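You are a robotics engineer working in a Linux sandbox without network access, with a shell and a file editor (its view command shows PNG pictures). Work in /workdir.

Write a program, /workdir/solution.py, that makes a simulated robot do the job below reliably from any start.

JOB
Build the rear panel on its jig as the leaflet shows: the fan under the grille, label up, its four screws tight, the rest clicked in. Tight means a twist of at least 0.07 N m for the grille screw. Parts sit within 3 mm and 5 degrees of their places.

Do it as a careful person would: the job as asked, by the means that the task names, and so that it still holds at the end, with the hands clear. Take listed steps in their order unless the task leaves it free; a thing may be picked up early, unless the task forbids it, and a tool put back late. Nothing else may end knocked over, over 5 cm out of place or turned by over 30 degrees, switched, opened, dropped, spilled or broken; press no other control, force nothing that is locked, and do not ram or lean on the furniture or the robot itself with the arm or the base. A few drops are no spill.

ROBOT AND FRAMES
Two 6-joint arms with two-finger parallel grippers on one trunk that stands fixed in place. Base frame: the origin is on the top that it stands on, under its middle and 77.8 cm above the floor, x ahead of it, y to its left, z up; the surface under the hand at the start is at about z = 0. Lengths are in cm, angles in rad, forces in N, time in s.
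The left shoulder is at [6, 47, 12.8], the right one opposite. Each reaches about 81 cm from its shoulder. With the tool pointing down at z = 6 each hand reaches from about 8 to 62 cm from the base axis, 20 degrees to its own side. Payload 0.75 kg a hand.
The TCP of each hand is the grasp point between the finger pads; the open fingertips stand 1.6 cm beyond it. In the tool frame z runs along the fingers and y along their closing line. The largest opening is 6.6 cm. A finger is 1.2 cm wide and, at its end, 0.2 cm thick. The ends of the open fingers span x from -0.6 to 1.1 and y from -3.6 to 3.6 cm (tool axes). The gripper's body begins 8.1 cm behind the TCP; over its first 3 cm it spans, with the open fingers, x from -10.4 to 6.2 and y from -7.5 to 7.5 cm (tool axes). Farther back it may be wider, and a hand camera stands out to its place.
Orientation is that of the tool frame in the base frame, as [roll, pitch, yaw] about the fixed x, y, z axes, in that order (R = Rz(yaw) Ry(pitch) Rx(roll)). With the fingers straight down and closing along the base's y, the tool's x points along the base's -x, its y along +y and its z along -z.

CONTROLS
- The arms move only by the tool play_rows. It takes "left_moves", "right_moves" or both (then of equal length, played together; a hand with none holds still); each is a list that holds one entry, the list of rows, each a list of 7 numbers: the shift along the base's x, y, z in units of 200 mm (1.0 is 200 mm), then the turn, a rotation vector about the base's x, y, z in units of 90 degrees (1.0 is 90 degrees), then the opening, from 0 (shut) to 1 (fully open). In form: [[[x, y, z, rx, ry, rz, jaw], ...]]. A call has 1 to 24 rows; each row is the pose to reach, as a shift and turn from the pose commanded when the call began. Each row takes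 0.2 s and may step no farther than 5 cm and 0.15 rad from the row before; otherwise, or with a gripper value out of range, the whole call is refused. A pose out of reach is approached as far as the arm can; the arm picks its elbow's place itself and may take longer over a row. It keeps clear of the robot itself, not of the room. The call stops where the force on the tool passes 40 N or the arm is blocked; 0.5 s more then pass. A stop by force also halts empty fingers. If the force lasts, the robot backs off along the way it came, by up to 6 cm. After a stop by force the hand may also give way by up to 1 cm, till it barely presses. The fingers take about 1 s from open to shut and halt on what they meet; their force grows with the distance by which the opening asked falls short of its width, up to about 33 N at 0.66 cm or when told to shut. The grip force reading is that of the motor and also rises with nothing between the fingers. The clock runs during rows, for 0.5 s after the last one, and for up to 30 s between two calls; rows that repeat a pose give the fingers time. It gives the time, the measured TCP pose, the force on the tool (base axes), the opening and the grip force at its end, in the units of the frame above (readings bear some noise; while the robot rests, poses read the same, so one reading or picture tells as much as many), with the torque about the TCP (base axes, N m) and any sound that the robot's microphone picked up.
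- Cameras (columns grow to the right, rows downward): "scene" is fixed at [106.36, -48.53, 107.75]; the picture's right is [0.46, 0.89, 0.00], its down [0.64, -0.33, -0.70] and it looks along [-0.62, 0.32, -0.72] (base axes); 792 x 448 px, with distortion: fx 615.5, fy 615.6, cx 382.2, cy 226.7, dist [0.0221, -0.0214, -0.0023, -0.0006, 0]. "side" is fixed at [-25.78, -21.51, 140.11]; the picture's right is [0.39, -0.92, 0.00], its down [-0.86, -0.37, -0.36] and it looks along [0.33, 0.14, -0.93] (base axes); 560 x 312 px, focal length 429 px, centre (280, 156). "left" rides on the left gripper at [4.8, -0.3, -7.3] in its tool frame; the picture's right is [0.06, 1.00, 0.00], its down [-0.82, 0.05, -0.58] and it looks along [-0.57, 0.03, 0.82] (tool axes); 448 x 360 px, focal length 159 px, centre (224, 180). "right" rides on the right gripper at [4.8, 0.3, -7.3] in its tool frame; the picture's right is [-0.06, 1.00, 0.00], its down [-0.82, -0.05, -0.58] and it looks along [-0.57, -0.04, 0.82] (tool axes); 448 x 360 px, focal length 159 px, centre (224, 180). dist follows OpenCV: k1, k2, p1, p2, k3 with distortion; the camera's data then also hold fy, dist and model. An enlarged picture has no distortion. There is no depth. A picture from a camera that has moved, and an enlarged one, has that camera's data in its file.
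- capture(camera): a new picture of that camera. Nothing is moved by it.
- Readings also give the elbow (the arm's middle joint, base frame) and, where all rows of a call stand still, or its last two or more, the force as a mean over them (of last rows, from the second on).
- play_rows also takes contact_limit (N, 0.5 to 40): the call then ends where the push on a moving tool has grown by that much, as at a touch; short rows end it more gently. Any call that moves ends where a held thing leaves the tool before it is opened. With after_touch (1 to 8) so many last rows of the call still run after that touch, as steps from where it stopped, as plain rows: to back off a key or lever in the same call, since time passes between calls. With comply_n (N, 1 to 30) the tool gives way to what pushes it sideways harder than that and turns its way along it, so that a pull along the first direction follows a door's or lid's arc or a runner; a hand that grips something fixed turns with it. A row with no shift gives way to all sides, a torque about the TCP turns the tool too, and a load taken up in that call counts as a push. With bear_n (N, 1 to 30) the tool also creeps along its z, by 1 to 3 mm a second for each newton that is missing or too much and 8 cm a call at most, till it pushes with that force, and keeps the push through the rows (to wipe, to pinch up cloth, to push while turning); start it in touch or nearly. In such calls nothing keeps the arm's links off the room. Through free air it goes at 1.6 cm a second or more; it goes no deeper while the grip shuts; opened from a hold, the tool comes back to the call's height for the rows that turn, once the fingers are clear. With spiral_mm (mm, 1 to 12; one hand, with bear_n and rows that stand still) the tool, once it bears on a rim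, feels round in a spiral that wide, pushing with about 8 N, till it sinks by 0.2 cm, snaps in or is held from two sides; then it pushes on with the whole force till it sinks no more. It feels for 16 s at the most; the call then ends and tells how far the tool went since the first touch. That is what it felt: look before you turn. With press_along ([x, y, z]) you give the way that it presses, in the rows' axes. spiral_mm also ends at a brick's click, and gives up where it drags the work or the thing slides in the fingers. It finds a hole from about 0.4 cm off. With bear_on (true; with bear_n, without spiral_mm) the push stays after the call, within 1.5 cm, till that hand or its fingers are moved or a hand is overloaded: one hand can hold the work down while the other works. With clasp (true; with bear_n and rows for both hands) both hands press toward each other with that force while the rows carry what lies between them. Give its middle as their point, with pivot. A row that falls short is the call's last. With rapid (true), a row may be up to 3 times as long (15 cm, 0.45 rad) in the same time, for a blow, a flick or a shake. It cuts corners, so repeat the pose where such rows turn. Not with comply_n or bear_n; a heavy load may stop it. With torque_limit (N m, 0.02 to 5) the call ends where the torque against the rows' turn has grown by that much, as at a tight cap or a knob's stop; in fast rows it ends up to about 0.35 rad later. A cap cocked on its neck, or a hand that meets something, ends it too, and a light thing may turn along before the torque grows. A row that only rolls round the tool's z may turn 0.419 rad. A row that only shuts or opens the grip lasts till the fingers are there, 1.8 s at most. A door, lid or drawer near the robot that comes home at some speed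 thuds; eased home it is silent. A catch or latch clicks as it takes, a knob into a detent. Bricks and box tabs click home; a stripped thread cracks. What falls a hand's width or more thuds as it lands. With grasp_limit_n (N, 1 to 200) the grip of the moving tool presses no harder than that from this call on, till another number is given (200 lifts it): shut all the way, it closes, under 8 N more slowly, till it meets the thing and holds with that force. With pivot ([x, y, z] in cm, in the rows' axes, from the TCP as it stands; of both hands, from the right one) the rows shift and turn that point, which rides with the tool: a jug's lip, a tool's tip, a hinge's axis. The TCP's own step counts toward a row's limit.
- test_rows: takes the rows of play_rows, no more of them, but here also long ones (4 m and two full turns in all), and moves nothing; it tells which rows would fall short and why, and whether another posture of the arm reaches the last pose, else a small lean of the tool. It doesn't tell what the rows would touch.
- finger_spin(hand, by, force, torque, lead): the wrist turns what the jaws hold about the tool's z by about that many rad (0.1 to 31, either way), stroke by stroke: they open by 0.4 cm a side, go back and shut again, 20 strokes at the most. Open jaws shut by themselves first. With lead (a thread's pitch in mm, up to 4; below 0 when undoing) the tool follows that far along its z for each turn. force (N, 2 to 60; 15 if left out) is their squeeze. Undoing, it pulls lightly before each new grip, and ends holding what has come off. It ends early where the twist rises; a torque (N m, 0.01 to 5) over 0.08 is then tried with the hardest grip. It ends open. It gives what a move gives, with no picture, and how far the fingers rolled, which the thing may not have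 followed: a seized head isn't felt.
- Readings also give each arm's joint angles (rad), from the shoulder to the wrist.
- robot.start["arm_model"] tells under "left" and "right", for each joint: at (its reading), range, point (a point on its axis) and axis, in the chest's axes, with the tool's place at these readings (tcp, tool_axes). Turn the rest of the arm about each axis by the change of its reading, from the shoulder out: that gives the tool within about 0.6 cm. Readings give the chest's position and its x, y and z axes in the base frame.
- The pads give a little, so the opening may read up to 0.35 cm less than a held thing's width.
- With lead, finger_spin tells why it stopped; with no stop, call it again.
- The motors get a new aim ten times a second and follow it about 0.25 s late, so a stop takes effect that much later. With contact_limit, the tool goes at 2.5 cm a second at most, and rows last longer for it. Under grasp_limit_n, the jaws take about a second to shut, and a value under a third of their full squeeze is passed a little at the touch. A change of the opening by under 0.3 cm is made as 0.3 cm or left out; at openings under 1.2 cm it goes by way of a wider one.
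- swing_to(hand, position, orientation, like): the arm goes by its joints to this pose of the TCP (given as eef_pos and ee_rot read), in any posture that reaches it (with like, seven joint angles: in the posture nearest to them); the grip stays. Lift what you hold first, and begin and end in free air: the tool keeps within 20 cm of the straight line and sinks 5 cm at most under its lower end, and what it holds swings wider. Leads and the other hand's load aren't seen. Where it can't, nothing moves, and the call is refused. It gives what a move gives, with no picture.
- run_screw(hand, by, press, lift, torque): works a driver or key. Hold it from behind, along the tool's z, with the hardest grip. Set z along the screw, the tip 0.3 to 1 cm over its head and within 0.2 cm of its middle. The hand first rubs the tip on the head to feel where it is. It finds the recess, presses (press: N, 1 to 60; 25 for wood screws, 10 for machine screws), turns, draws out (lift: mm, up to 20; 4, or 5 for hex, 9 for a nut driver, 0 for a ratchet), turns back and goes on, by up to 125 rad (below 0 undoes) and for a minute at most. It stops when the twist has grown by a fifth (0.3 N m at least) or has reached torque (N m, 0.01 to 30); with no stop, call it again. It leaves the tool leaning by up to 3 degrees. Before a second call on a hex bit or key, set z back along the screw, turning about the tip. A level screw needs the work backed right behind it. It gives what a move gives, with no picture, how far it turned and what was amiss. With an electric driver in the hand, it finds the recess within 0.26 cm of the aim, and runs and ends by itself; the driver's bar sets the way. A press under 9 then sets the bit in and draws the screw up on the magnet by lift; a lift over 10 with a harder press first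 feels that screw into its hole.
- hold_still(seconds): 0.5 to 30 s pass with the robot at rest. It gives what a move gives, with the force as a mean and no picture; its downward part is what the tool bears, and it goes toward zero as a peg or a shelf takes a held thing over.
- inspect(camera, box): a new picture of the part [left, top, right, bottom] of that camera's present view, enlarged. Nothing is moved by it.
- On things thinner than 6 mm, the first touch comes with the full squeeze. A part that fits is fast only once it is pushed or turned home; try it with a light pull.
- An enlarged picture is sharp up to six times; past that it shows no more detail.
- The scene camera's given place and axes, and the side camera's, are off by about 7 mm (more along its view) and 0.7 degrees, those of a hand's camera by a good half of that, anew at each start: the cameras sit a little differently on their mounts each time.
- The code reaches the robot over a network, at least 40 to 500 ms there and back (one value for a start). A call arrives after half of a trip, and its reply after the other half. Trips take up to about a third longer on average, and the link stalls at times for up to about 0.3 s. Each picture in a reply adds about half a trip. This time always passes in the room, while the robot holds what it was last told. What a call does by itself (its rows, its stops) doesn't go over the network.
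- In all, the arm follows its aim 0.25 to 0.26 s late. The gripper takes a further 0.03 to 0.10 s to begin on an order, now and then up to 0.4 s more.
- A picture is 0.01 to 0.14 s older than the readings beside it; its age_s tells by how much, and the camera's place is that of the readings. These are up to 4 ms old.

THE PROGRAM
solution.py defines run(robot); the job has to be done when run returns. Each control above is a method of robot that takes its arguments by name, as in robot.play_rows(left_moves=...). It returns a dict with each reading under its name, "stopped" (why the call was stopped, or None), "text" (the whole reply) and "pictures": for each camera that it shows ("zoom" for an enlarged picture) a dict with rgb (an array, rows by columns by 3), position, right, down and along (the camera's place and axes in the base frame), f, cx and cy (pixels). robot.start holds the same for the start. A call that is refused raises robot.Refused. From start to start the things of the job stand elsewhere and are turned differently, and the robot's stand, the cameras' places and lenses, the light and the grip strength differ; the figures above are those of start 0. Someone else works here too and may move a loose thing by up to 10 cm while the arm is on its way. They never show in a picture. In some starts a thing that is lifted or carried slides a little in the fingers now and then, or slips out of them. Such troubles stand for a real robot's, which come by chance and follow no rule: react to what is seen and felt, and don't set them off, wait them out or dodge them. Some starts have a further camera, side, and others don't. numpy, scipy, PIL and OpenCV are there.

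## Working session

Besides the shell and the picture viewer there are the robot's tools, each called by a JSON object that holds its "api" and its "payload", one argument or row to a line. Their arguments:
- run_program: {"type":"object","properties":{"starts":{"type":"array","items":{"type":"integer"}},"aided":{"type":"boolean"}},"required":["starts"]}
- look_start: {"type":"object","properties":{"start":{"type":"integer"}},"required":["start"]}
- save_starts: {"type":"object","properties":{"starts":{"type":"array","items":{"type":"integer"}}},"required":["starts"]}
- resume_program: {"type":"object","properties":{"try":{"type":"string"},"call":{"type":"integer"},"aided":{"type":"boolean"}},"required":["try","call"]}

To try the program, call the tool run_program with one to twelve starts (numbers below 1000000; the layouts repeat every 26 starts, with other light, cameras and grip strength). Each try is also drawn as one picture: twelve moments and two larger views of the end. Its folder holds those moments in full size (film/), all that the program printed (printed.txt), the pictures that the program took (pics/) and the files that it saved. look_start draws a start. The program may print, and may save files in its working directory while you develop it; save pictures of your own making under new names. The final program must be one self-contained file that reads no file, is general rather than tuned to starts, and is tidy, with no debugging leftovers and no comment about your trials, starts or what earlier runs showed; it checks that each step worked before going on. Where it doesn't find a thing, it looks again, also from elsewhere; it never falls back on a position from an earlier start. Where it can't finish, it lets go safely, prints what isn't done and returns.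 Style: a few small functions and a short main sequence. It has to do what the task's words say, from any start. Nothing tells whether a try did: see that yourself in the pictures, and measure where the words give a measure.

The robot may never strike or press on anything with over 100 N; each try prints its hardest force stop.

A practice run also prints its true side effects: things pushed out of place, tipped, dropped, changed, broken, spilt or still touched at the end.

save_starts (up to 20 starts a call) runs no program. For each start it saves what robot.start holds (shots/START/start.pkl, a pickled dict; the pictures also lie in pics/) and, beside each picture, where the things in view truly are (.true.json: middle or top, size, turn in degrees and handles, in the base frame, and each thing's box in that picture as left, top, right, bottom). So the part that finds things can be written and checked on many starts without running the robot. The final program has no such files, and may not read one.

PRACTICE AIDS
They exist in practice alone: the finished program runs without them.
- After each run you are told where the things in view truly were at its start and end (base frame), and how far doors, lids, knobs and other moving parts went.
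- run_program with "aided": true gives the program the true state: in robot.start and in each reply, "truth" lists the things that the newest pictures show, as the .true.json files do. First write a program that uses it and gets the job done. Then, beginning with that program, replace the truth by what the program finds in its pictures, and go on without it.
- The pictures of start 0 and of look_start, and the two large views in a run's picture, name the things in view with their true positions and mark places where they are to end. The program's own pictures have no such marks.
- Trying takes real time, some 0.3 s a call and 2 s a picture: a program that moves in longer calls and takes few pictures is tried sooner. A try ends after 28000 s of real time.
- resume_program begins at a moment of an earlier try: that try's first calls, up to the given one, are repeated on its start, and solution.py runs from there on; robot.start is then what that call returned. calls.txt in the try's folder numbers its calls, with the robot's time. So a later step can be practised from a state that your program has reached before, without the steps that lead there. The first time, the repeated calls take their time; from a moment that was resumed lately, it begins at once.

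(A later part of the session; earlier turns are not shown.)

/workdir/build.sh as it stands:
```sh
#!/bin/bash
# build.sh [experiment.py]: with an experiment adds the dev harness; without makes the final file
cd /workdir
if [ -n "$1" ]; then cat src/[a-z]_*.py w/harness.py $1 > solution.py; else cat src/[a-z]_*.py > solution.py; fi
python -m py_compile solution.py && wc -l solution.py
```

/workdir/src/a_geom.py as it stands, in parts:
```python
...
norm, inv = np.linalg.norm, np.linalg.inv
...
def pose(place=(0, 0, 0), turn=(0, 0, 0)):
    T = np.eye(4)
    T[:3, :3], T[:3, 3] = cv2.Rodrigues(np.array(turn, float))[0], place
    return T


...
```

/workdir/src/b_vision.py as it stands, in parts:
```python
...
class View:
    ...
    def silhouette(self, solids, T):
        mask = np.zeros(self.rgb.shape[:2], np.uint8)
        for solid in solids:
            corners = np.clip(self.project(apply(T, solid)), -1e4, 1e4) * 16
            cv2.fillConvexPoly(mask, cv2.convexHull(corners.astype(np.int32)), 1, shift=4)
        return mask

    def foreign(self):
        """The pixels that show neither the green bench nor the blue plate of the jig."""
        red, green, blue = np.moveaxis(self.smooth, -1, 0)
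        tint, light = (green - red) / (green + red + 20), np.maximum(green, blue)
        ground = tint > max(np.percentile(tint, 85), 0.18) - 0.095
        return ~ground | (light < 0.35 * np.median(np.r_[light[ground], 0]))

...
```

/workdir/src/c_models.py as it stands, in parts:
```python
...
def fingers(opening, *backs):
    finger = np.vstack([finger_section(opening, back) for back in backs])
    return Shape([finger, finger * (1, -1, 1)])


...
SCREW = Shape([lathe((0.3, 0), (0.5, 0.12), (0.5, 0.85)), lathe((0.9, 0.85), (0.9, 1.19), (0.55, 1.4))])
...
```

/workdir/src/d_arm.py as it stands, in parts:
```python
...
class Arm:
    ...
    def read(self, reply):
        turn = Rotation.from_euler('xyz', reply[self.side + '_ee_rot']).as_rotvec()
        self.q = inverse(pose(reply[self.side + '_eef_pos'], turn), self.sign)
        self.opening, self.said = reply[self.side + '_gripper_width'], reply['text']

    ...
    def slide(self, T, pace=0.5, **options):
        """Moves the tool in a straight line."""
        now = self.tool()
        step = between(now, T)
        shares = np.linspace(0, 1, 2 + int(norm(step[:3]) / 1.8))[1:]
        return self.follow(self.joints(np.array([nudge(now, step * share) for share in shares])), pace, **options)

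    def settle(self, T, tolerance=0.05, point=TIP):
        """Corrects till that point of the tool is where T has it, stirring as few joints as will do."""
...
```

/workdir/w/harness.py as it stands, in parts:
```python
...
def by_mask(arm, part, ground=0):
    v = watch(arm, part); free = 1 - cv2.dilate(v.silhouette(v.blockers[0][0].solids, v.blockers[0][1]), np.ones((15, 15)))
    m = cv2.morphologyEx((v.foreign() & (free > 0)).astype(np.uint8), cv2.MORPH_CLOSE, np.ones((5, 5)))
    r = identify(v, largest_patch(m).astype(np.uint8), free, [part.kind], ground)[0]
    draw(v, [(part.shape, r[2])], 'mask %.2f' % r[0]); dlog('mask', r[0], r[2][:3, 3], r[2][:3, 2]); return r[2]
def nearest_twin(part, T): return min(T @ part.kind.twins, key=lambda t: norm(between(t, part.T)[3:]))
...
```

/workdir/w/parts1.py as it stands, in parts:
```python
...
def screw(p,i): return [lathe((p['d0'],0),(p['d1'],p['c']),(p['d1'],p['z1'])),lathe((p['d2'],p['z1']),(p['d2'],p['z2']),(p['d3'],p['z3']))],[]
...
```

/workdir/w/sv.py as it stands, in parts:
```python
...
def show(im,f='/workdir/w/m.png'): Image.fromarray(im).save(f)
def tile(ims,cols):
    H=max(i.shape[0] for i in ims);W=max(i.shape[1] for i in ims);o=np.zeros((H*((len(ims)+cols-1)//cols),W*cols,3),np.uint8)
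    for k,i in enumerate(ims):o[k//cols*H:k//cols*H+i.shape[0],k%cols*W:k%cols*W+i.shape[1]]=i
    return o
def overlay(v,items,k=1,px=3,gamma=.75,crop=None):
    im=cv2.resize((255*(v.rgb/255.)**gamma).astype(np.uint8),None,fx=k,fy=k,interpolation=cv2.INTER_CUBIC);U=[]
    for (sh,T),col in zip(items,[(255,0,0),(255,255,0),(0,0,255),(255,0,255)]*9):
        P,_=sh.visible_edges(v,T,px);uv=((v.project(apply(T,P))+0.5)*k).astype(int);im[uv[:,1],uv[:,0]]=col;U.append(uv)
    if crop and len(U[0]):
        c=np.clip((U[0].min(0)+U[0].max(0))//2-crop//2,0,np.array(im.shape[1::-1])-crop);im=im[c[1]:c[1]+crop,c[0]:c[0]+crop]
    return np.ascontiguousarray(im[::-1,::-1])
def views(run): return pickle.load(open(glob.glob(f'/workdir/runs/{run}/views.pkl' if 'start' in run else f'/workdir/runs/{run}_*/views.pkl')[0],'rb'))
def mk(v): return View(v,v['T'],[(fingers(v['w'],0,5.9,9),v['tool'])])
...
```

```bash
cd /workdir && cat src/j_handle.py w/harness.py exp/e9.py
```

```text
# ---------------------------------------------------------------- picking and carrying

HOVER = 3.0


def tilt(T):
    """Degrees by which a tool leans from straight down."""
    return np.degrees(np.arccos(np.clip(-T[..., 2, 2], -1, 1)))


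def gape(kind):
    return min(kind.width + 1.1, OPEN)


def hold_costs(arm, part, T, tilt_cost, usable=slice(None)):
    """For each grip: how awkward it is on the part at T, and the twin of T that suits it best."""
    kind, costs = part.kind, np.full((len(part.kind.twins), len(part.kind.grips)), np.inf)
    costs[:, usable] = 0
    tools = T @ kind.twins[:, None] @ kind.grips
    live = (costs == 0) & (tilt(tools) < 60)
    for poses in (raised(tools, HOVER), tools @ pose(-HOVER * Z), tools):
        q = arm.joints(poses[live])
        gaps = arm.gaps(q, gape(kind), 0.3, [part])
        live[live], q = (gaps > 0.04) & (q[:, 4] > 0.5), q[(gaps > 0.04) & (q[:, 4] > 0.5)]
    costs[:] = np.inf
    costs[live] = tilt(tools[live]) * tilt_cost + 3 * np.maximum(abs(q[:, 2] - 1.7) - 0.8, 0) + 0.1 * abs(q[:, 5])
    return costs.min(0), T @ kind.twins[costs.argmin(0)]


def best_move(arms, part, start, goal, tilt_cost):
    """The cheapest way to take the part from one pose to another: cost, arm, grip, both poses."""
    moves = []
    for arm in arms:
        taking, starts = hold_costs(arm, part, start, 0.03)
        leaving, goals = hold_costs(arm, part, goal, tilt_cost, np.isfinite(taking))
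        best = np.argmin(taking + leaving + part.kind.costs)
        moves.append((taking[best] + leaving[best] + part.kind.costs[best], arm, part.kind.grips[best], starts[best], goals[best]))
    return min(moves, key=lambda move: move[0])


def free_spots(part, things):
    """Places on the bench with room for the part, those that both arms reach first."""
    spots = np.array([(x, y, 0.0) for x in range(8, 48, 3) for y in range(-30, 31, 3)])
    others = [t for t in things if t is not part]
    room = np.min([t.shape.distance(apply(inv(t.T), spots + 0.4 * Z)) for t in others], 0) - part.shape.radius
    far = np.hypot(spots[:, 0] - 6, abs(spots[:, 1]) + 47)
    order = np.argsort(far - 4 * np.minimum(room, 4))
    return spots[order][room[order] > 1.5]


def plan(arms, part, goal):
    """The next move toward the goal: straight there, or to a spot from which that is easier."""
    direct = best_move(arms, part, part.T, goal, 0.12)
    best, total = direct, direct[0] - 6
    if total > -6:
        onward = {}
        for spot, rest, yaw in product(free_spots(part, arms[0].things)[:12:3], part.kind.rests, range(0, 360, 30)):
            stage = pose(spot) @ spin(Z, yaw) @ rest
            first = best_move(arms, part, part.T, stage, 0.03)
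            cost = first[0] + best_move(arms, part, stage, goal, 0.12)[0] if np.isfinite(first[0]) else np.inf
            best, total = (first, cost) if cost < total else (best, total)
    if not np.isfinite(best[0]):
        raise Trouble('no way to move the ' + part.kind.name)
    return (*best[1:], best is direct)


def watch(arm, part, size=None):
    """An enlarged view of the part, with what may stand in front of it."""
    view = arm.look(part.middle(), size or 2 * part.shape.radius + 1.5)
    view.blockers += [(t.shape, t.T) for t in arm.things if t is not part and norm(t.T[:2, 3] - part.T[:2, 3]) < 22]
    return view


def refit(arm, part):
    fit = seek(watch(arm, part), part.shape, part.T, (0.3, 0.3, 0.08, 0.01, 0.01, 0.08))
    part.T = fit.T
    return fit.share


def gauge(arm):
    """Measures how the load sits in the fingers."""
    part = arm.load
    part.T = arm.tool() @ arm.held
    view = watch(arm, part)
    fit = seek(view, part.shape, arm.tool() @ arm.held, (0.15, 0.08, 0.1, 0.04, 0.08, 0.04), arm.tool() @ pose(TIP - 0.5 * Z))
    part.T, arm.held = fit.T, inv(arm.tool()) @ fit.T
    return fit.share


def pick(arm, part, grip):
    arm.jaw = gape(part.kind)
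    arm.travel(part.T @ grip @ pose(-HOVER * Z))
    refit(arm, part)
    arm.settle(part.T @ grip @ pose(-1.8 * Z), 0.1)
    arm.slide(part.T @ grip, 0.2, learn=False)
    dlog('down', deg(between(part.T @ grip @ pose(TIP), arm.tool() @ pose(TIP))))
    arm.settle(part.T @ grip, 0.08)
    arm.grip(0)
    arm.load, arm.held = part, inv(arm.tool()) @ part.T
    arm.slide(raised(arm.tool(), HOVER))
    gauge(arm)


def hold_at(arm, T, tolerance=0.05):
    arm.settle(T @ inv(arm.held), tolerance, arm.held[:3, 3])


def let_go(arm):
    part = arm.load
    part.T = arm.tool() @ arm.held
    arm.grip(gape(part.kind))
    arm.load = None
    arm.slide(arm.tool() @ pose(-HOVER * Z))


# ================================================================ DEV HARNESS (not in the final file)
import pickle, time, os, traceback
from PIL import Image
np.set_printoptions(precision=2, suppress=True, linewidth=200)
DEV = dict(n=0, calls=0, log=open('dev.txt', 'w'), truth={}, views=[], fits=[], t0=time.time())
def dlog(*a): print('[%d]' % DEV['calls'], *a, file=DEV['log'], flush=True)
def say(*a): print('[%d]' % DEV['calls'], *a); dlog(*a)
def extra(text): return ' | '.join(t for t in text.split('\n') if not t.startswith(('left_', 'right_', 'chest', 'time', 'pictures')) and 'joints allow' not in t)
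class Spy:
    def __init__(s, robot): s.r = robot; s.start = robot.start; s.Refused = robot.Refused; s.take(robot.start)
    def take(s, r):
        if r.get('truth') is not None: DEV['truth'] = r['truth']
        if 'left_ft_force' in r: DEV['force'] = {k: r[k + '_ft_force'] for k in ('left', 'right')}
    def __getattr__(s, name):
        def call(**k):
            DEV['calls'] += 1
            r = getattr(s.r, name)(**k); s.take(r); DEV['last'] = r
            if name not in ('capture', 'inspect', 'test_rows'):
                side = k.get('hand') or ('left' if 'left_moves' in k else 'right')
                dlog(name, side, {a: (len(b[0]) if a.endswith('moves') else np.round(b, 2).tolist() if not isinstance(b, str) else b) for a, b in k.items()}, 't', r.get('time'), r[side + '_eef_pos'], 'F', r[side + '_ft_force'], 'w', r[side + '_gripper_width'], r[side + '_grasp_force'], r['stopped'] or '', extra(r['text']))
            elif name == 'test_rows': dlog(name, extra(r['text']))
            return r
        return call
def draw(view, items, tag, k=1):
    im = cv2.resize((255 * (view.rgb / 255.) ** .75).astype(np.uint8), None, fx=k, fy=k)
    for (sh, T), col in zip(items, [(255, 0, 0), (255, 255, 0), (0, 255, 255)] * 20):
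        P, _ = sh.visible_edges(view, T, 3); uv = ((view.project(apply(T, P)) + .5) * k).astype(int); im[uv[:, 1], uv[:, 0]] = col
    im = np.ascontiguousarray(im[::-1, ::-1]); cv2.putText(im, '%d %s' % (DEV['calls'], tag), (2, 12), 0, .45, (255, 255, 0), 1)
    os.makedirs('dbg', exist_ok=True); DEV['n'] += 1
    Image.fromarray(im).save('dbg/%04d_%03d_%s.jpg' % (DEV['calls'], DEV['n'] % 1000, tag.split()[0]), quality=92)
def shape_name(sh): return next((k.lower() for k, v in globals().items() if v is sh and k.isupper()), 'x')
_seek = seek
def seek(view, shape, guess, *a, **k):
    f = _seek(view, shape, guess, *a, **k); d = between(guess, f.T); d[3:] *= 57.3
    dlog('fit', shape_name(shape), 'share %.2f' % f.share, 'moved', d, 'at', f.T[:3, 3])
    DEV['fits'].append(dict(view=len(DEV['views']) - 1, shape=shape_name(shape), guess=guess, args=a, T=f.T, share=f.share, blockers=[(shape_name(s), T) for s, T in view.blockers]))
    draw(view, [(shape, f.T)], '%s %.2f' % (shape_name(shape), f.share))
    return f
_look = Arm.look
def _look2(s, *a, **k):
    v = _look(s, *a, **k)
    DEV['views'].append(dict(call=DEV['calls'], side=s.side, rgb=v.rgb, f=v.f, cx=v.centre[0] + .5, cy=v.centre[1] + .5, T=v.T, tool=s.tool(), w=s.opening, q=s.q, tag=DEV.get('tag'), truth=DEV['truth']))
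    return v
Arm.look = _look2
BY_NAME = {k.name: k for k in KINDS}
def save(tag, arms, things, **more):
    st = dict(call=DEV['calls'], more=more, arms=[{k: (things.index(v) if k == 'load' and v else v) for k, v in vars(a).items() if k not in ('robot', 'things')} for a in arms],
              things=[{**vars(t), 'kind': t.kind.name, 'shape': None} if isinstance(t, Part) else {**vars(t), 'shape': 'JIG' if t.shape is JIG else t.shape.solids} for t in things])
    pickle.dump(st, open('ck_%s.pkl' % tag, 'wb')); print('checkpoint', tag, DEV['calls'])
def restore(robot, run, tag):
    import glob
    st = pickle.load(open(glob.glob('/workdir/runs/%s_*/ck_%s.pkl' % (run, tag))[0], 'rb')); DEV['calls'] = st['call']; things = []; arms = []
    for d in st['things']:
        t = Part(BY_NAME[d['kind']], None) if 'kind' in d else Thing(JIG if isinstance(d['shape'], str) else Shape(d['shape']), None)
        vars(t).update({k: v for k, v in d.items() if k not in ('kind', 'shape')}); things.append(t)
    for d in st['arms']:
        a = Arm.__new__(Arm); vars(a).update(d, robot=robot, things=things); a.load = None if d['load'] is None else things[d['load']]; arms.append(a)
    return arms, things, next(t for t in things if t.shape is JIG)
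NAMES = {'exhaust fan': 'fan', 'rear panel': 'panel', 'grille screw': 'screw', 'power inlet': 'inlet', 'snap-in rocker': 'rocker', 'grommet': 'grommet', 'port blank': 'port blank', 'slot blank': 'slot blank'}
def true_part(t):
    k = BY_NAME[NAMES[t['name']]]; R = spin(Z, t['yaw'] + 90 * (k is SLOT_BLANKS)) @ spin(X if k is ROCKERS else Y, t['tilt'])
    return Part(k, pose(t['centre']) @ R @ pose(-k.shape.middle))
def truth(name): return [(t['centre'], t['yaw'], t['tilt']) for t in DEV['truth'] if name in t['name'] and 'yaw' in t]
def snap(arm, tag, point=None, size=8):
    v = arm.look(apply(arm.tool(), TIP) if point is None else point, size); draw(v, [], tag); return v
def deg(d): return np.r_[d[:3], np.degrees(d[3:])]
def run(robot):
    try: experiment(Spy(robot))
    except Exception: print(traceback.format_exc()[-1200:])
    finally:
        pickle.dump(DEV['views'], open('views.pkl', 'wb')); pickle.dump(DEV['fits'], open('fits.pkl', 'wb')); print('real %.0f s, %d calls' % (time.time() - DEV['t0'], DEV['calls']))
def relocate(part, off=(.68, .15, 0)):
    ts = [true_part(t) for t in DEV['truth'] if NAMES.get(t['name']) == part.kind.name and 'yaw' in t]
    part.T = pose(off) @ min(ts, key=lambda t: norm(t.T[:3, 3] - part.T[:3, 3])).T
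def force(arm): return DEV['force'][arm.side]
_follow = Arm.follow
def _follow2(s, path, *a, **k):
    q0 = s.q; r = _follow(s, path, *a, **k); m = lambda v: (np.array(v) * 1000).round().astype(int).tolist()
    dlog('   follow want', m(path[-1] - q0), 'miss', m(path[-1] - s.q), 'aim-q', m(inverse(s.aim, s.sign) - s.q), 'tip miss', (between(s.tool() @ pose(TIP), s.tool(path[-1]) @ pose(TIP))[:3]).round(2))
    return r
Arm.follow = _follow2
def by_mask(arm, part, ground=0):
    v = watch(arm, part); free = 1 - cv2.dilate(v.silhouette(v.blockers[0][0].solids, v.blockers[0][1]), np.ones((15, 15)))
    m = cv2.morphologyEx((v.foreign() & (free > 0)).astype(np.uint8), cv2.MORPH_CLOSE, np.ones((5, 5)))
    r = identify(v, largest_patch(m).astype(np.uint8), free, [part.kind], ground)[0]
    draw(v, [(part.shape, r[2])], 'mask %.2f' % r[0]); dlog('mask', r[0], r[2][:3, 3], r[2][:3, 2]); return r[2]
def nearest_twin(part, T): return min(T @ part.kind.twins, key=lambda t: norm(between(t, part.T)[3:]))
_rebase = Arm.rebase
def _rebase2(s): dlog('REBASE', deg(between(s.aim, forward(s.q, s.sign)[0])), [t for t in s.said.split('\n') if not t.startswith(('left_', 'right_', 'chest', 'time', 'pictures'))]); _rebase(s)
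Arm.rebase = _rebase2
def experiment(robot):
    arms, things, jig = restore(robot, '023', 'e'); L, R = arms
    for a in arms: a.lag = USUAL_LAG; a.resync()
    of = lambda k: [t for t in things if getattr(t, 'kind', None) is k]
    panel, = of(PANELS); screw = of(SCREWS)[1]; arm = R
    screw.T = pose((13.23, -8.76, 0.21)) @ spin(Z, heading((.1, .96))) @ spin(Y, 75)
    grip = pose((0, 0, 1.02)) @ spin(Y, -38) @ spin(Z, 180) @ DOWN @ pose((0, 0, .3) - TIP); say(tilt(screw.T @ grip), (screw.T @ grip)[:3, 0], inv(grip)[:3, 3])
    arm.jaw = gape(SCREWS); arm.travel(screw.T @ grip @ pose(-HOVER * Z)); screw.T = nearest_twin(screw, by_mask(arm, screw))
    arm.slide(screw.T @ grip @ pose(-1 * Z)); screw.T = nearest_twin(screw, by_mask(arm, screw))
    arm.slide(screw.T @ grip, .2, learn=False); say(deg(between(screw.T @ grip @ pose(TIP), arm.tool() @ pose(TIP))))
    arm.settle(screw.T @ grip, .08); draw(watch(arm, screw), [(SCREW, screw.T)], 'down')
    arm.grip(0); draw(watch(arm, screw), [(SCREW, screw.T)], 'shut'); arm.load, arm.held = screw, inv(arm.tool()) @ screw.T
    arm.slide(raised(arm.tool(), 3)); h = arm.held
    gauge(arm); gauge(arm); say(deg(between(h, arm.held)), arm.opening)
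    goal = panel.T @ pose((*SCREW_HOLES[0], 0))
    tools = goal @ screw.kind.twins @ inv(arm.held); q = arm.joints(tools); g = arm.gaps(q, 1.5, .3, [screw])
    for t, a, b in zip(tools, q, g):
        if b > -1: dlog(t[:3, 2], a, b)
    ok = np.flatnonzero((g > .03) & (q[:, 4] > .55)); best = ok[np.argmax(q[ok, 2])]; target = goal @ screw.kind.twins[best]; say(tools[best][:3, 2], q[best])
    arm.travel(raised(target, 1.5) @ inv(arm.held)); gauge(arm)
    v = arm.look(target[:3, 3] + Z * .5, 7); v.blockers.append((SCREW, screw.T)); f = seek(v, PANEL, panel.T, (.1, .1, .03, .005, .005, .005), pose(target[:3, 3]))
    target = f.T @ inv(panel.T) @ target; say('local', deg(between(goal, f.T @ inv(panel.T) @ goal)))
    hold_at(arm, raised(target, .4), .04); say(deg(between(target, arm.tool() @ arm.held))); screw.T = arm.tool() @ arm.held
    draw(watch(arm, screw, 4), [(SCREW, screw.T), (PANEL, f.T)], 'over')
    save('h', arms, things, target=target)
    for d in (0.05, -0.15, -0.4):
        arm.slide(raised(target, d) @ inv(arm.held), .1, learn=False); say(d, deg(between(target, arm.tool() @ arm.held)), force(arm)); screw.T = arm.tool() @ arm.held
        draw(watch(arm, screw, 4), [(SCREW, screw.T), (PANEL, f.T)], 'in'); say(truth('screw')[0])
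    save('i', arms, things, target=target)
    arm.grip(1.5); draw(watch(arm, screw, 4), [(SCREW, screw.T), (PANEL, f.T)], 'open'); say(truth('screw')[0]); arm.load = None
    arm.slide(arm.tool() @ pose(-HOVER * Z)); draw(watch(arm, screw, 4), [(SCREW, screw.T), (PANEL, f.T)], 'away'); say(truth('screw')[0])
    park(arm); save('j', arms, things, target=target)
```

```bash
cd /workdir && sed -i 's/spin(Y, -38) @ spin(Z, 180) @ DOWN/spin(Y, -38) @ DOWN/' exp/e9.py && ./build.sh exp/e9.py && cat w/dbg.py w/sv.py && head -c 3000 w/sum.txt && ls runs | tail -20 && nproc && free -g
```

```text
1060 solution.py
import sys,glob; sys.path.insert(0,'/workdir/w')
from PIL import Image
import numpy as np, cv2
run,cols=sys.argv[1],int(sys.argv[2]); k=float(sys.argv[3]); pat=sys.argv[4] if len(sys.argv)>4 else ''
lo,hi=(int(sys.argv[5]),int(sys.argv[6])) if len(sys.argv)>6 else (0,1e9)
import re
F=[f for f in sorted(glob.glob(f'/workdir/runs/{run}_*/dbg/*.jpg')) if re.search(pat,f.split('/')[-1]) and lo<=int(f.split('/')[-1][:4])<=hi]
ims=[cv2.resize(np.array(Image.open(f)),None,fx=k,fy=k,interpolation=cv2.INTER_AREA) for f in F[:48]]
H=max(i.shape[0] for i in ims);W=max(i.shape[1] for i in ims);o=np.zeros((H*((len(ims)+cols-1)//cols),W*cols,3),np.uint8)
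for j,i in enumerate(ims):o[j//cols*H:j//cols*H+i.shape[0],j%cols*W:j%cols*W+i.shape[1]]=i
Image.fromarray(o).save('/workdir/w/m.png');print(len(F))
import os,json,glob,sys;os.chdir('/tmp')
exec(open('/workdir/solution.py').read())
seek=_seek;np.set_printoptions(precision=2,suppress=True,linewidth=200)
def show(im,f='/workdir/w/m.png'): Image.fromarray(im).save(f)
def tile(ims,cols):
    H=max(i.shape[0] for i in ims);W=max(i.shape[1] for i in ims);o=np.zeros((H*((len(ims)+cols-1)//cols),W*cols,3),np.uint8)
    for k,i in enumerate(ims):o[k//cols*H:k//cols*H+i.shape[0],k%cols*W:k%cols*W+i.shape[1]]=i
    return o
def overlay(v,items,k=1,px=3,gamma=.75,crop=None):
    im=cv2.resize((255*(v.rgb/255.)**gamma).astype(np.uint8),None,fx=k,fy=k,interpolation=cv2.INTER_CUBIC);U=[]
    for (sh,T),col in zip(items,[(255,0,0),(255,255,0),(0,0,255),(255,0,255)]*9):
        P,_=sh.visible_edges(v,T,px);uv=((v.project(apply(T,P))+0.5)*k).astype(int);im[uv[:,1],uv[:,0]]=col;U.append(uv)
    if crop and len(U[0]):
        c=np.clip((U[0].min(0)+U[0].max(0))//2-crop//2,0,np.array(im.shape[1::-1])-crop);im=im[c[1]:c[1]+crop,c[0]:c[0]+crop]
    return np.ascontiguousarray(im[::-1,::-1])
def views(run): return pickle.load(open(glob.glob(f'/workdir/runs/{run}/views.pkl' if 'start' in run else f'/workdir/runs/{run}_*/views.pkl')[0],'rb'))
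def mk(v): return View(v,v['T'],[(fingers(v['w'],0,5.9,9),v['tool'])])
def plot(series,title='',W=260,H=200,ylim=None):
    im=np.full((H,W,3),255,np.uint8);xs=np.concatenate([s[0] for s in series]);ys=np.concatenate([s[1] for s in series])
    x0,x1=xs.min(),xs.max();y0,y1=ylim or (ys.min(),ys.max());X=lambda x:int(5+(x-x0)/(x1-x0+1e-9)*(W-10));Y=lambda y:int(H-5-(y-y0)/(y1-y0+1e-9)*(H-20))
    st=next(s for s in (.01,.02,.05,.1,.2,.5,1,2,5,10,20,50,100,1000) if (y1-y0)/s<8)
    for y in np.arange(np.ceil(y0/st)*st,y1,st): cv2.line(im,(0,Y(y)),(W,Y(y)),(200,200,200));cv2.putText(im,'%g'%round(y,3),(0,Y(y)),0,.35,(0,0,0))
    if x0<0<x1: cv2.line(im,(X(0),0),(X(0),H),(200,200,200))
    for x,y,c in series:
        for a,b in zip(x,y): cv2.circle(im,(X(a),Y(b)),1,dict(k=(0,0,0),b=(0,0,255),r=(255,0,0),g=(0,160,0))[c],-1)
    cv2.putText(im,title,(40,10),0,.4,(0,0,0));return im
===== 0 ['scene', 'right', 'left', 'side'] [35.98, 21.41, 22.73] [34.87, -6.2, 22.6] [106.36 -48.53 107.75] [6.0, 47.0, 0.0]
   cross screwdriver [34.5, -28.6, 10.1] -90.0 1 
   exhaust fan [15.1, -4.4, 1.3] -85.0 0 
   grille screw [26.7, -5.8, 1.4] -34.0 75 
   grille screw [32.8, -8.6, 0.7] 41.0 180 
   grille screw [36.3, -19.0, 0.4] 0.0 75 
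   grommet [14.6, -30.0, 0.7] 161.0 0 
   grommet [22.8, -46.9, 0.7] 113.0 0 
   port blank [33.0, 25.5, 0.9] -155.0 0 
   power inlet [33.5, 45.3, 1.3] 176.0 0 
   rear panel [40.4, 1.8, 0.8] -90.0 0 
   rear panel leaflet [59.3, -2.6, 13.3] -89.0 0 
   slot blank [17.6, 15.4, 0.9] -177.0 0 
   slot blank [21.9, 27.4, 0.9] -115.0 0 
   slot blank [40.6, 37.5, 0.9] 177.0 0 
   slot blank [49.0, 23.5, 0.9] -67.0 0 
   snap-in rocker [25.5, 34.8, 0.8] -49.0 82 
===== 1 ['scene', 'right', 'left', 'side'] [27.7, 39.48, 27.74] [39.57, -47.04, 20.46] [-13.66 -56.97  96.01] [6.0, 47.0, 0.0]
   electric cross screwdriver [34.4, -27.3, 15.9] -90.0 0 
   exhaust fan [8.3, 15.4, 1.3] -27.0 0 
   grille screw [11.7, -6.6, 0.4] -133.0 75 
   grille screw [15.2, -9.6, 0.4] -131.0 75 
   grille screw [4.7, -21.3, 0.4] -16.0 75 
   grommet [12.2, -15.3, 0.7] 167.0 0 
   grommet [25.5, -29.4, 0.7] 157.0 0 
   port blank [45.8, 38.3, 0.9] -70.0 0 
   power inlet [29.9, 48.1, 1.3] -120.0 0 
   rear panel [42.3, 10.1, 0.8] -86.0 0 
   slot blank [17.7, 31.5, 0.9] 57.0 0 
   slot blank [21.8, 52.3, 0.9] 44.0 0 
   slot blank [37.4, 34.0, 0.9] -176.0 0 
   slot blank [43.6, 56.5, 0.9] 78.0 0 
   snap-in rocker [6.3, 32.8, 0.8] 10.0 82 
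   {'name': 'way bar (green end pushed in: it drives in; red: o', 'centre': [33.9, -27.3, 10.8], 'moves': 'slides', 'axis': [-1.0, 0.0, -0.01], 'now': 0.5, 'shut_open': [-0.5, 0.5]}
===== 2 ['scene', 'right', 'left', 'side'] [32.06, 15.04, 22.72] [34.62, -7.65, 22.58] [-36.42 -67.37 112.93] [6.0, 47.0, 0.0]
   cross screwdriver [34.5, -28.6, 10.1] -90.0 1 
   exhaust fan [10.2, -1.2, 1.3] -179.0 0 
   grille screw [0.2, -12.2, 0.4] 9.0 75 
   grille screw [26.9, -4.4, 1.4] -161.0 75 
   grille screw [28.4, -8.6, 1.4] 108.0 75 
   grommet [13.9, -29.7, 0.7] 71.0 0 
   grommet [15.5, -12.5, 0.7] -99.0 0 
   port blank [53.3, 27.6, 0.9] 126.0 0 
   power inlet [10.0, 11.9, 1.3] 58.0 0 
   rear panel [41.4, -1.6, 0.8] -87.0 0 
   rear panel leaflet [61.4, -9.9, 13.3] -84.0 0 
   slot blank [14.8, 18.6, 0.9] 4.0 0 
   slot blank [20.5, 26.6, 0.9] 14.0 0 
   slot blank [31.3, 27.4, 0.9] -28.0 0 
   slot blank [39.0, 25.4, 0.9] -149.0 0 
   snap-in rocker [24.8, 33.8, 0.8] 32.0 82 
===== 3 ['scene', 'right', 'left', 'side'] [35.07, 39.39, 25.5] [39.59, -47.02, 20.51] [-34.01 -57.88  77.36] [6.0, 47.0, 0.0]
   electric cross screwdriver [34.4, -27.3, 15.9] -90.0 0 
   exhaust fan [22.2, 39.6, 1.3] 93.0 0 
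   grille screw [0.0, -17.8, 0.4] -108.0 75 
   grille screw [13.2, 7.9, 0.4] -125.0 75 
   grille screw [25.7, -15.0, 0.4] -159.0 75 
   grille screw [28.2, -6.0, 1.4] -106.0 75 
   grommet [12.5, -25020_start17
020_start23
020_start4
020_start5
020_start8
021_start0
022_start0
023_start0
024_start0
025_start0
026_start0
027_start0
028_start0
029_start0
030_start0
031_start0
032_start14
032_start4
032_start5
033_start0
2
               total        used        free      shared  buff/cache   available
Mem:               3           0           3           0           0           3
Swap:              0           0           0
```

{"api": "resume_program", "payload": {
  "try": "023_start0",
  "call": 269,
  "aided": true
}}

```text
start 0: the program ran to its end; ended at 499 s after 7 calls; force stops 0; side effects: none; picture: runs/034_start0/film.png
truly, at the start (base frame, cm): exhaust fan middle [15.1, -4.4, 1.3], turned -85.0 degrees; rear panel middle [40.4, 1.8, 0.8], turned -90.0 degrees; grille screw middle [32.8, -8.6, 0.7], turned 41.0 degrees; grille screw middle [26.7, -5.8, 1.4], turned -34.0 degrees; grille screw middle [36.3, -19.0, 0.4], turned 0.0 degrees; power inlet middle [33.5, 45.3, 1.3], turned 176.0 degrees; snap-in rocker middle [25.5, 34.8, 0.8], turned -49.0 degrees; port blank middle [33.0, 25.5, 0.9], turned -155.0 degrees; grommet middle [22.8, -46.9, 0.7], turned 113.0 degrees; grommet middle [14.6, -30.0, 0.7], turned 161.0 degrees; slot blank middle [49.0, 23.5, 0.9], turned -67.0 degrees; slot blank middle [40.6, 37.5, 0.9], turned 177.0 degrees; slot blank middle [21.9, 27.4, 0.9], turned -115.0 degrees; slot blank middle [17.6, 15.4, 0.9], turned -177.0 degrees; cross screwdriver middle [34.5, -28.6, 10.1], turned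 -90.0 degrees; rear panel leaflet middle [59.3, -2.6, 13.3], turned -89.0 degrees
truly, at the end (base frame, cm): exhaust fan middle [25.8, 6.0, 2.3], turned -90.0 degrees; rear panel middle [25.8, -2.0, 4.3], turned -90.0 degrees; grille screw middle [12.6, -8.2, 0.4], turned -49.0 degrees; grille screw middle [36.3, -19.0, 0.4], turned -42.0 degrees; grille screw middle [8.8, -14.6, 0.4], turned -157.0 degrees; power inlet middle [33.5, 45.3, 1.3], turned 176.0 degrees; snap-in rocker middle [25.5, 34.8, 0.8], turned -49.0 degrees; port blank middle [33.0, 25.5, 0.9], turned -155.0 degrees; grommet middle [22.8, -46.9, 0.7], turned 113.0 degrees; grommet middle [14.6, -30.0, 0.7], turned 161.0 degrees; slot blank middle [49.0, 23.5, 0.9], turned -67.0 degrees; slot blank middle [40.6, 37.5, 0.9], turned 177.0 degrees; slot blank middle [21.9, 27.4, 0.9], turned -115.0 degrees; slot blank middle [17.6, 15.4, 0.9], turned -177.0 degrees; exhaust fan rotor middle [25.8, 6.0, 2.2], turned to -0.0 degrees (shut 0.0, open 360.0); cross screwdriver middle [34.5, -28.6, 10.1], turned -90.0 degrees
truly, parts that move: exhaust fan rotor turns from 0 (shut) to 360 (open) degrees: -0 at the start, -0 to -0 on the way, -0 at the end
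[271] 37.0 [-0.08 -0.79  0.6 ] [0.98 0.   2.14]
                                                                        ~~~~~~~^^^^^^^^^^^^
  File "solution.py", line 1024, in by_mask
    draw(v, [(part.shape, r[2])], 'mask %.2f' % r[0]); dlog('mask', r[0], r[2][:3, 3], r[2][:3, 2]); return r[2]
    ~~~~^^^^^^^^^^^^^^^^^^^^^^^^^^^^^^^^^^^^^^^^^^^^^
  File "solution.py", line 965, in draw
    P, _ = sh.visible_edges(view, T, 3); uv = ((view.project(apply(T, P)) + .5) * k).astype(int); im[uv[:, 1], uv[:, 0]] = col
           ~~~~~~~~~~~~~~~~^^^^^^^^^^^^
  File "solution.py", line 172, in visible_edges
    eye = apply(inv(T), view.T[:3, 3])
                ~~~^^^
    _assert_stacked_square(a)
    ~~~~~~~~~~~~~~~~~~~~~~^^^
    raise LinAlgError('%d-dimensional array given. Array must be '
            'at least two-dimensional' % a.ndim)
numpy.linalg.LinAlgError: 0-dimensional array given. Array must be at least two-dimensional

real 4 s, 276 calls
```

```bash
cd /workdir && cat runs/034_start0/dev.txt | cut -c1-250 | tail -20; cat > w/t.py <<'E'
exec(open('/workdir/w/sv.py').read())
V=views('034'); show(tile([v['rgb'][::-1,::-1] for v in V],2))
print([t for t in V[-1]['truth'] if 'screw' in t['name']])
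E
python w/t.py
```

```text
[270] swing_to left {'hand': 'left', 'position': [26.66, 46.75, 29.0], 'orientation': [-3.12, 0.0, -3.11]} t 488.4 [26.65, 46.69, 28.66] F [0.4, -0.8, 0.8] w 6.57 0.1  
[271] swing_to right {'hand': 'right', 'position': [26.8, -46.67, 28.03], 'orientation': [3.11, -0.0, -3.14]} t 489.5 [27.07, -46.68, 27.71] F [5.8, 0.0, 5.2] w 6.55 0.0  
[271] 37.0 [-0.08 -0.79  0.6 ] [0.98 0.   2.14]
[272] play_rows right {'right_moves': 24} t 495.2 [13.53, -5.61, 4.46] F [0.6, 2.5, 3.4] w 1.98 0.0  
[273] play_rows right {'right_moves': 1} t 496.3 [13.53, -5.62, 4.28] F [0.0, 2.3, 2.8] w 1.98 0.1  
[273]    follow want [1409, 1282, -801, -48, 172, -65] miss [0, 5, -11, -2, 8, 1] aim-q [0, 3, -10, 1, 4, 4] tip miss [0.04 0.1  0.06]
[274] mask 0.7956736421349636 [13.24 -8.78  0.21] [0.1  0.96 0.26]
[275] play_rows right {'right_moves': 4} t 498.6 [13.36, -6.89, 2.14] F [1.5, 14.7, -2.6] w 1.98 0.1  
[275]    follow want [0, -22, 97, 1, -76, 8] miss [0, -18, 4, -2, -5, 2] aim-q [0, -48, 0, -3, -6, 5] tip miss [0.09 0.19 0.6 ]
[{'name': 'grille screw', 'centre': [32.8, -8.6, 0.7], 'size': [0.9, 0.9, 1.4], 'yaw': 41.0, 'tilt': 180, 'foot_top_z': [0.0, 1.4]}, {'name': 'grille screw', 'centre': [12.6, -8.2, 0.4], 'size': [0.9, 0.9, 1.4], 'yaw': -49.0, 'tilt': 75, 'foot_top_z': [-0.4, 1.1]}, {'name': 'grille screw', 'centre': [36.3, -19.0, 0.4], 'size': [0.9, 0.9, 1.4], 'yaw': -42.0, 'tilt': 75, 'foot_top_z': [-0.4, 1.1]}, {'name': 'grille screw', 'centre': [8.8, -14.6, 0.4], 'size': [0.9, 0.9, 1.4], 'yaw': -157.0, 'tilt': 75, 'foot_top_z': [-0.3, 1.0]}]
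```

View /workdir/w/m.png

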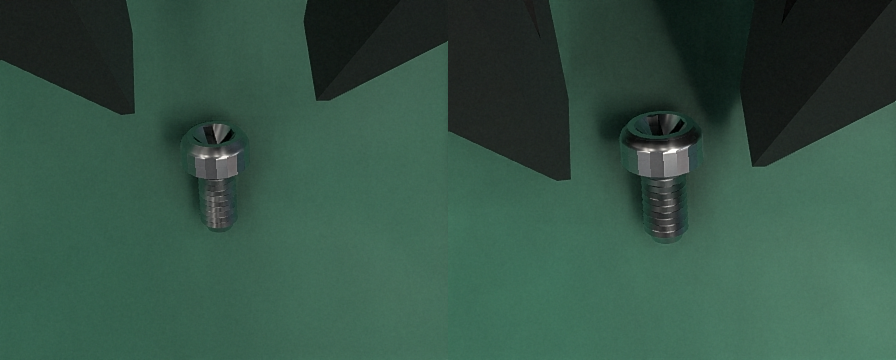

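```bash
cd /workdir && python - <<'E'
s=open('w/harness.py').read()
s=s.replace("m = cv2.morphologyEx((v.foreign() & (free > 0)).astype(np.uint8), cv2.MORPH_CLOSE, np.ones((5, 5)))","near = cv2.dilate(v.silhouette(part.shape.solids, part.T), np.ones((61, 61)))\n    m = cv2.morphologyEx((v.foreign() & (free > 0) & (near > 0)).astype(np.uint8), cv2.MORPH_CLOSE, np.ones((5, 5)))")
open('w/harness.py','w').write(s)
s=open('exp/e9.py').read()
s=s.replace("arm.slide(screw.T @ grip @ pose(-1 * Z)); screw.T = nearest_twin(screw, by_mask(arm, screw))","arm.settle(screw.T @ grip @ pose(-1.2 * Z), .1)")
open('exp/e9.py','w').write(s)
E
./build.sh exp/e9.py
```

```text
1061 solution.py
```

{"api": "resume_program", "payload": {
  "try": "023_start0",
  "call": 269,
  "aided": true
}}

```text
start 0: the program ran to its end; ended at 566 s after 51 calls; force stops 0; side effects: none; picture: runs/035_start0/film.png
truly, at the start (base frame, cm): exhaust fan middle [15.1, -4.4, 1.3], turned -85.0 degrees; rear panel middle [40.4, 1.8, 0.8], turned -90.0 degrees; grille screw middle [32.8, -8.6, 0.7], turned 41.0 degrees; grille screw middle [26.7, -5.8, 1.4], turned -34.0 degrees; grille screw middle [36.3, -19.0, 0.4], turned 0.0 degrees; power inlet middle [33.5, 45.3, 1.3], turned 176.0 degrees; snap-in rocker middle [25.5, 34.8, 0.8], turned -49.0 degrees; port blank middle [33.0, 25.5, 0.9], turned -155.0 degrees; grommet middle [22.8, -46.9, 0.7], turned 113.0 degrees; grommet middle [14.6, -30.0, 0.7], turned 161.0 degrees; slot blank middle [49.0, 23.5, 0.9], turned -67.0 degrees; slot blank middle [40.6, 37.5, 0.9], turned 177.0 degrees; slot blank middle [21.9, 27.4, 0.9], turned -115.0 degrees; slot blank middle [17.6, 15.4, 0.9], turned -177.0 degrees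; cross screwdriver middle [34.5, -28.6, 10.1], turned -90.0 degrees; rear panel leaflet middle [59.3, -2.6, 13.3], turned -89.0 degrees
truly, at the end (base frame, cm): exhaust fan middle [25.8, 6.0, 2.3], turned -90.0 degrees; rear panel middle [25.8, -2.0, 4.3], turned -90.0 degrees; grille screw middle [23.5, 8.2, 4.0], turned -16.0 degrees; grille screw middle [36.3, -19.0, 0.4], turned -42.0 degrees; power inlet middle [33.5, 45.3, 1.3], turned 176.0 degrees; snap-in rocker middle [25.5, 34.8, 0.8], turned -49.0 degrees; port blank middle [33.0, 25.5, 0.9], turned -155.0 degrees; grommet middle [22.8, -46.9, 0.7], turned 113.0 degrees; grommet middle [14.6, -30.0, 0.7], turned 161.0 degrees; slot blank middle [49.0, 23.5, 0.9], turned -67.0 degrees; slot blank middle [40.6, 37.5, 0.9], turned 177.0 degrees; slot blank middle [21.9, 27.4, 0.9], turned -115.0 degrees; slot blank middle [17.6, 15.4, 0.9], turned -177.0 degrees; electric cross screwdriver middle [34.4, -37.3, 15.9], turned -90.0 degrees; way bar (green end pushed in: it drives in; red: o middle [33.9, -37.3, 10.8], slid to 0.5 (shut -0.5, open 0.5); cross screwdriver middle [34.5, -28.6, 10.1], turned -90.0 degrees
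truly, parts that move: exhaust fan rotor turns from 0 (shut) to 360 (open) degrees: -0 at the start, -0 to -0 on the way, -0 at the end; way bar (green end pushed in: it drives in; red: o slides from -5 (shut) to 5 (open) mm: 5 at the start, 5 to 5 on the way, 5 at the end
[271] 37.0 [-0.08 -0.79  0.6 ] [0.98 0.   2.14]
[280] [ 0.08  0.19  0.13  0.45 -0.07  0.11]
[294] [ 0.13 -0.03 -0.22 -0.43 10.88 -0.71] 0.78
[294] [-0.26  0.71 -0.65] [ 1.04  0.57  1.56  1.12  0.74 -1.64]
[298] local [-0.02  0.06 -0.04 -0.01  0.01  0.06]
[307] [ 0.01 -0.04  0.42 -0.3   0.14  0.03]
checkpoint h 308
[309] 0.05 [-0.02 -0.03  0.21  0.26 -0.1  -0.09] [1.4, -0.9, 6.4]
[310] ([32.8, -8.6, 0.7], 41.0, 180)
[311] -0.15 [-0.01  0.    0.22  0.35 -0.   -0.17] [-2.0, -5.4, 8.3]
[312] ([32.8, -8.6, 0.7], 41.0, 180)
[313] -0.4 [ 0.03  0.09  0.23  0.63  0.02 -0.14] [-3.3, -6.0, 9.7]
[314] ([32.8, -8.6, 0.7], 41.0, 180)
checkpoint i 314
[316] ([32.8, -8.6, 0.7], 41.0, 180)
[318] ([32.8, -8.6, 0.7], 41.0, 180)
checkpoint j 320
real 35 s, 320 calls
```

```bash
cd /workdir && python w/dbg.py 035 4 0.7 && sed -n '/^\[29[5-9]\]/,$p' runs/035_start0/dev.txt | cut -c1-220
```

```text
13
[295] play_rows right {'right_moves': 24} t 528.9 [18.1, 5.32, 7.63] F [4.6, 10.7, -2.2] w 0.78 33.3  
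[296] play_rows right {'right_moves': 9} t 531.5 [23.97, 7.24, 7.09] F [1.5, 2.0, 3.8] w 0.78 33.4  
[296]    follow want [-355, -189, 360, 1098, -1135, -1518] miss [-2, -3, -9, 2, 6, 8] aim-q [-2, -2, -5, 4, 2, 5] tip miss [0.11 0.18 0.49]
[297] fit screw share 0.65 moved [ 0.04 -0.12  0.02 -2.16 -1.59  0.5 ] at [24.03  8.36  4.59]
[298] fit panel share 0.72 moved [-0.01  0.07 -0.04 -0.01  0.01  0.06] at [26.5  -1.86  3.47]
[298] local [-0.02  0.06 -0.04 -0.01  0.01  0.06]
[299] play_rows right {'right_moves': 4} t 534.5 [24.06, 7.48, 6.27] F [0.4, 1.0, 4.2] w 0.78 32.7  
[299]    follow want [-10, 19, 26, 129, -7, -110] miss [1, -1, -4, -5, 0, 3] aim-q [-2, -2, -4, -2, -2, 3] tip miss [0.04 0.09 0.18]
[300] play_rows right {'right_moves': 3} t 536.0 [24.07, 7.63, 6.56] F [-4.1, -5.9, -1.2] w 0.78 33.2  
[300]    follow want [0, 0, -7, -7, 3, 5] miss [0, -1, 6, 6, -6, -9] aim-q [0, -24, -12, 4, 3, 0] tip miss [ 0.04 -0.06 -0.12]
[301] play_rows right {'right_moves': 3} t 537.5 [24.12, 7.5, 6.44] F [-3.3, -4.5, -0.4] w 0.78 32.9  
[301]    follow want [0, 0, 0, -9, -2, 5] miss [1, 1, 0, 5, -2, 0] aim-q [0, -23, -8, 6, -4, 4] tip miss [-0.01  0.07  0.02]
[302] play_rows right {'right_moves': 3} t 538.9 [24.09, 7.65, 6.57] F [3.4, 4.4, 0.1] w 0.78 33.0  
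[302]    follow want [0, 0, 6, 22, -5, -17] miss [0, 0, 3, -2, -2, 5] aim-q [-1, -24, 2, 1, -6, 5] tip miss [ 0.02 -0.09 -0.13]
[303] play_rows right {'right_moves': 3} t 540.4 [24.11, 7.6, 6.5] F [0.6, 1.1, 0.7] w 0.78 33.0  
[303]    follow want [0, 0, 0, -11, 0, 13] miss [0, 0, -1, -7, 0, 8] aim-q [0, -24, -8, -5, 1, 13] tip miss [-0.01 -0.04 -0.05]
[304] play_rows right {'right_moves': 3} t 541.9 [24.11, 7.6, 6.5] F [1.3, 1.8, 0.3] w 0.78 33.4  
[304]    follow want [0, 0, 0, -4, 0, 5] miss [0, 0, 0, -4, 0, 5] aim-q [0, -24, -7, -5, 1, 14] tip miss [ 0.   -0.04 -0.05]
[305] play_rows right {'right_moves': 3} t 543.4 [24.15, 7.49, 6.39] F [-0.2, -0.4, -0.3] w 0.78 33.2  
[305]    follow want [0, 0, 0, -4, 0, 5] miss [0, 1, 0, 8, 0, -14] aim-q [0, -23, -7, 5, 1, -3] tip miss [-0.04  0.08  0.06]
[306] play_rows right {'right_moves': 3} t 544.9 [24.14, 7.53, 6.44] F [1.5, 2.6, -0.8] w 0.78 32.9  
[306]    follow want [0, 0, 0, 7, 1, -13] miss [0, 0, 0, 3, 2, -5] aim-q [0, -23, -7, 4, 8, -3] tip miss [-0.02  0.02  0.03]
[307] play_rows right {'right_moves': 3} t 546.3 [24.11, 7.53, 6.46] F [1.5, 1.2, -2.4] w 0.78 32.7  
[307]    follow want [0, 0, 0, 2, 0, -4] miss [-1, 1, -1, 2, 0, -4] aim-q [-1, -23, -8, 5, 2, -4] tip miss [0.03 0.02 0.01]
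[307] [ 0.01 -0.04  0.42 -0.3   0.14  0.03]
[309] play_rows right {'right_moves': 3} t 548.4 [24.08, 7.53, 6.26] F [1.4, -0.9, 6.4] w 0.78 33.2  
[309]    follow want [1, 1, 14, 24, -11, -29] miss [0, 5, -6, -7, 3, 7] aim-q [2, 4, -5, -3, -1, 5] tip miss [ 0.02  0.03 -0.16]
[309] 0.05 [-0.02 -0.03  0.21  0.26 -0.1  -0.09] [1.4, -0.9, 6.4]
[310] ([32.8, -8.6, 0.7], 41.0, 180)
[311] play_rows right {'right_moves': 3} t 550.3 [24.09, 7.56, 6.27] F [-2.0, -5.4, 8.3] w 0.78 32.8  
[311]    follow want [0, 4, 5, 5, -2, -7] miss [0, 8, -4, -5, 1, 2] aim-q [0, 7, -4, -2, -3, 0] tip miss [ 0.01  0.   -0.37]
[311] -0.15 [-0.01  0.    0.22  0.35 -0.   -0.17] [-2.0, -5.4, 8.3]
[312] ([32.8, -8.6, 0.7], 41.0, 180)
[313] play_rows right {'right_moves': 4} t 552.5 [24.13, 7.64, 6.28] F [-3.3, -6.0, 9.7] w 0.78 32.9  
[313]    follow want [1, 8, 7, 8, -4, -14] miss [1, 11, -1, -7, -2, 1] aim-q [1, 9, -1, -3, -6, -1] tip miss [-0.03 -0.08 -0.64]
[313] -0.4 [ 0.03  0.09  0.23  0.63  0.02 -0.14] [-3.3, -6.0, 9.7]
[314] ([32.8, -8.6, 0.7], 41.0, 180)
[315] play_rows right {'right_moves': 3} t 554.6 [24.14, 7.57, 5.92] F [-1.3, -2.4, -2.0] w 1.48 0.1  
[316] ([32.8, -8.6, 0.7], 41.0, 180)
[317] play_rows right {'right_moves': 4} t 556.8 [25.0, 5.47, 7.6] F [5.6, 9.2, -4.4] w 1.48 0.0  
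[317]    follow want [-40, -74, 62, -20, 36, -2] miss [0, -3, 0, -3, -1, 1] aim-q [-2, -49, 1, -2, 6, 1] tip miss [ 0.03 -0.02  0.12]
[318] ([32.8, -8.6, 0.7], 41.0, 180)
[319] play_rows right {'right_moves': 24} t 563.0 [34.06, -34.34, 29.31] F [7.5, 3.3, 3.9] w 6.59 0.1  
[320] play_rows right {'right_moves': 10} t 565.9 [26.9, -46.98, 28.47] F [7.0, 0.7, 6.4] w 6.59 0.0  
[320]    follow want [-994, -971, 212, -1174, 1004, 1708] miss [6, 22, -1, 0, 6, 5] aim-q [5, -25, 0, 2, 2, 5] tip miss [ 0.19  0.13 -0.46]
```

View /workdir/w/m.png

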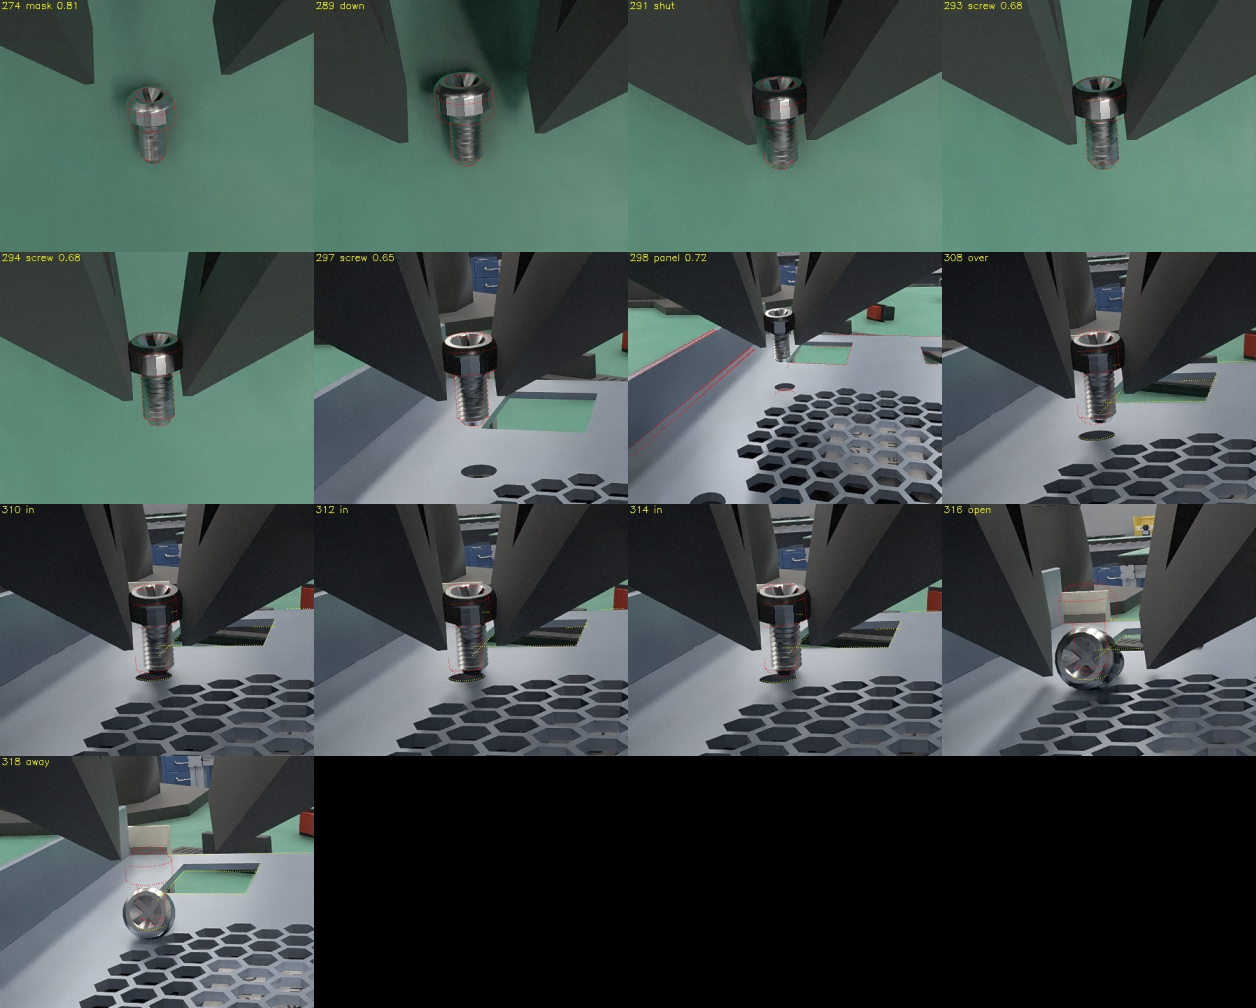

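```bash
cd /workdir && cat > w/t.py <<'E'
exec(open('/workdir/w/sv.py').read())
V=views('035'); F=pickle.load(open('/workdir/runs/035_start0/fits.pkl','rb'))
ims=[]
for f in F[:3]:
    v=V[f['view']]; h=inv(v['tool'])@f['T']; print(h[:3,3],h[:3,2],np.degrees(np.arctan2(-h[0,2],-h[2,2])),v['f'])
    ims.append(overlay(mk(v),[(SCREW,f['T']),(fingers(v['w'],0,3),v['tool'])],2.5,2,crop=420))
show(tile(ims,3))
E
python w/t.py
```

```text
[1.   0.03 2.11] [-0.73  0.01 -0.69] 46.481666866770524 949.4
[1.02 0.04 2.08] [-0.76  0.01 -0.66] 49.07068469906121 953.6
[1.08 0.04 1.97] [-0.78  0.02 -0.62] 51.639449933460206 953.6
```

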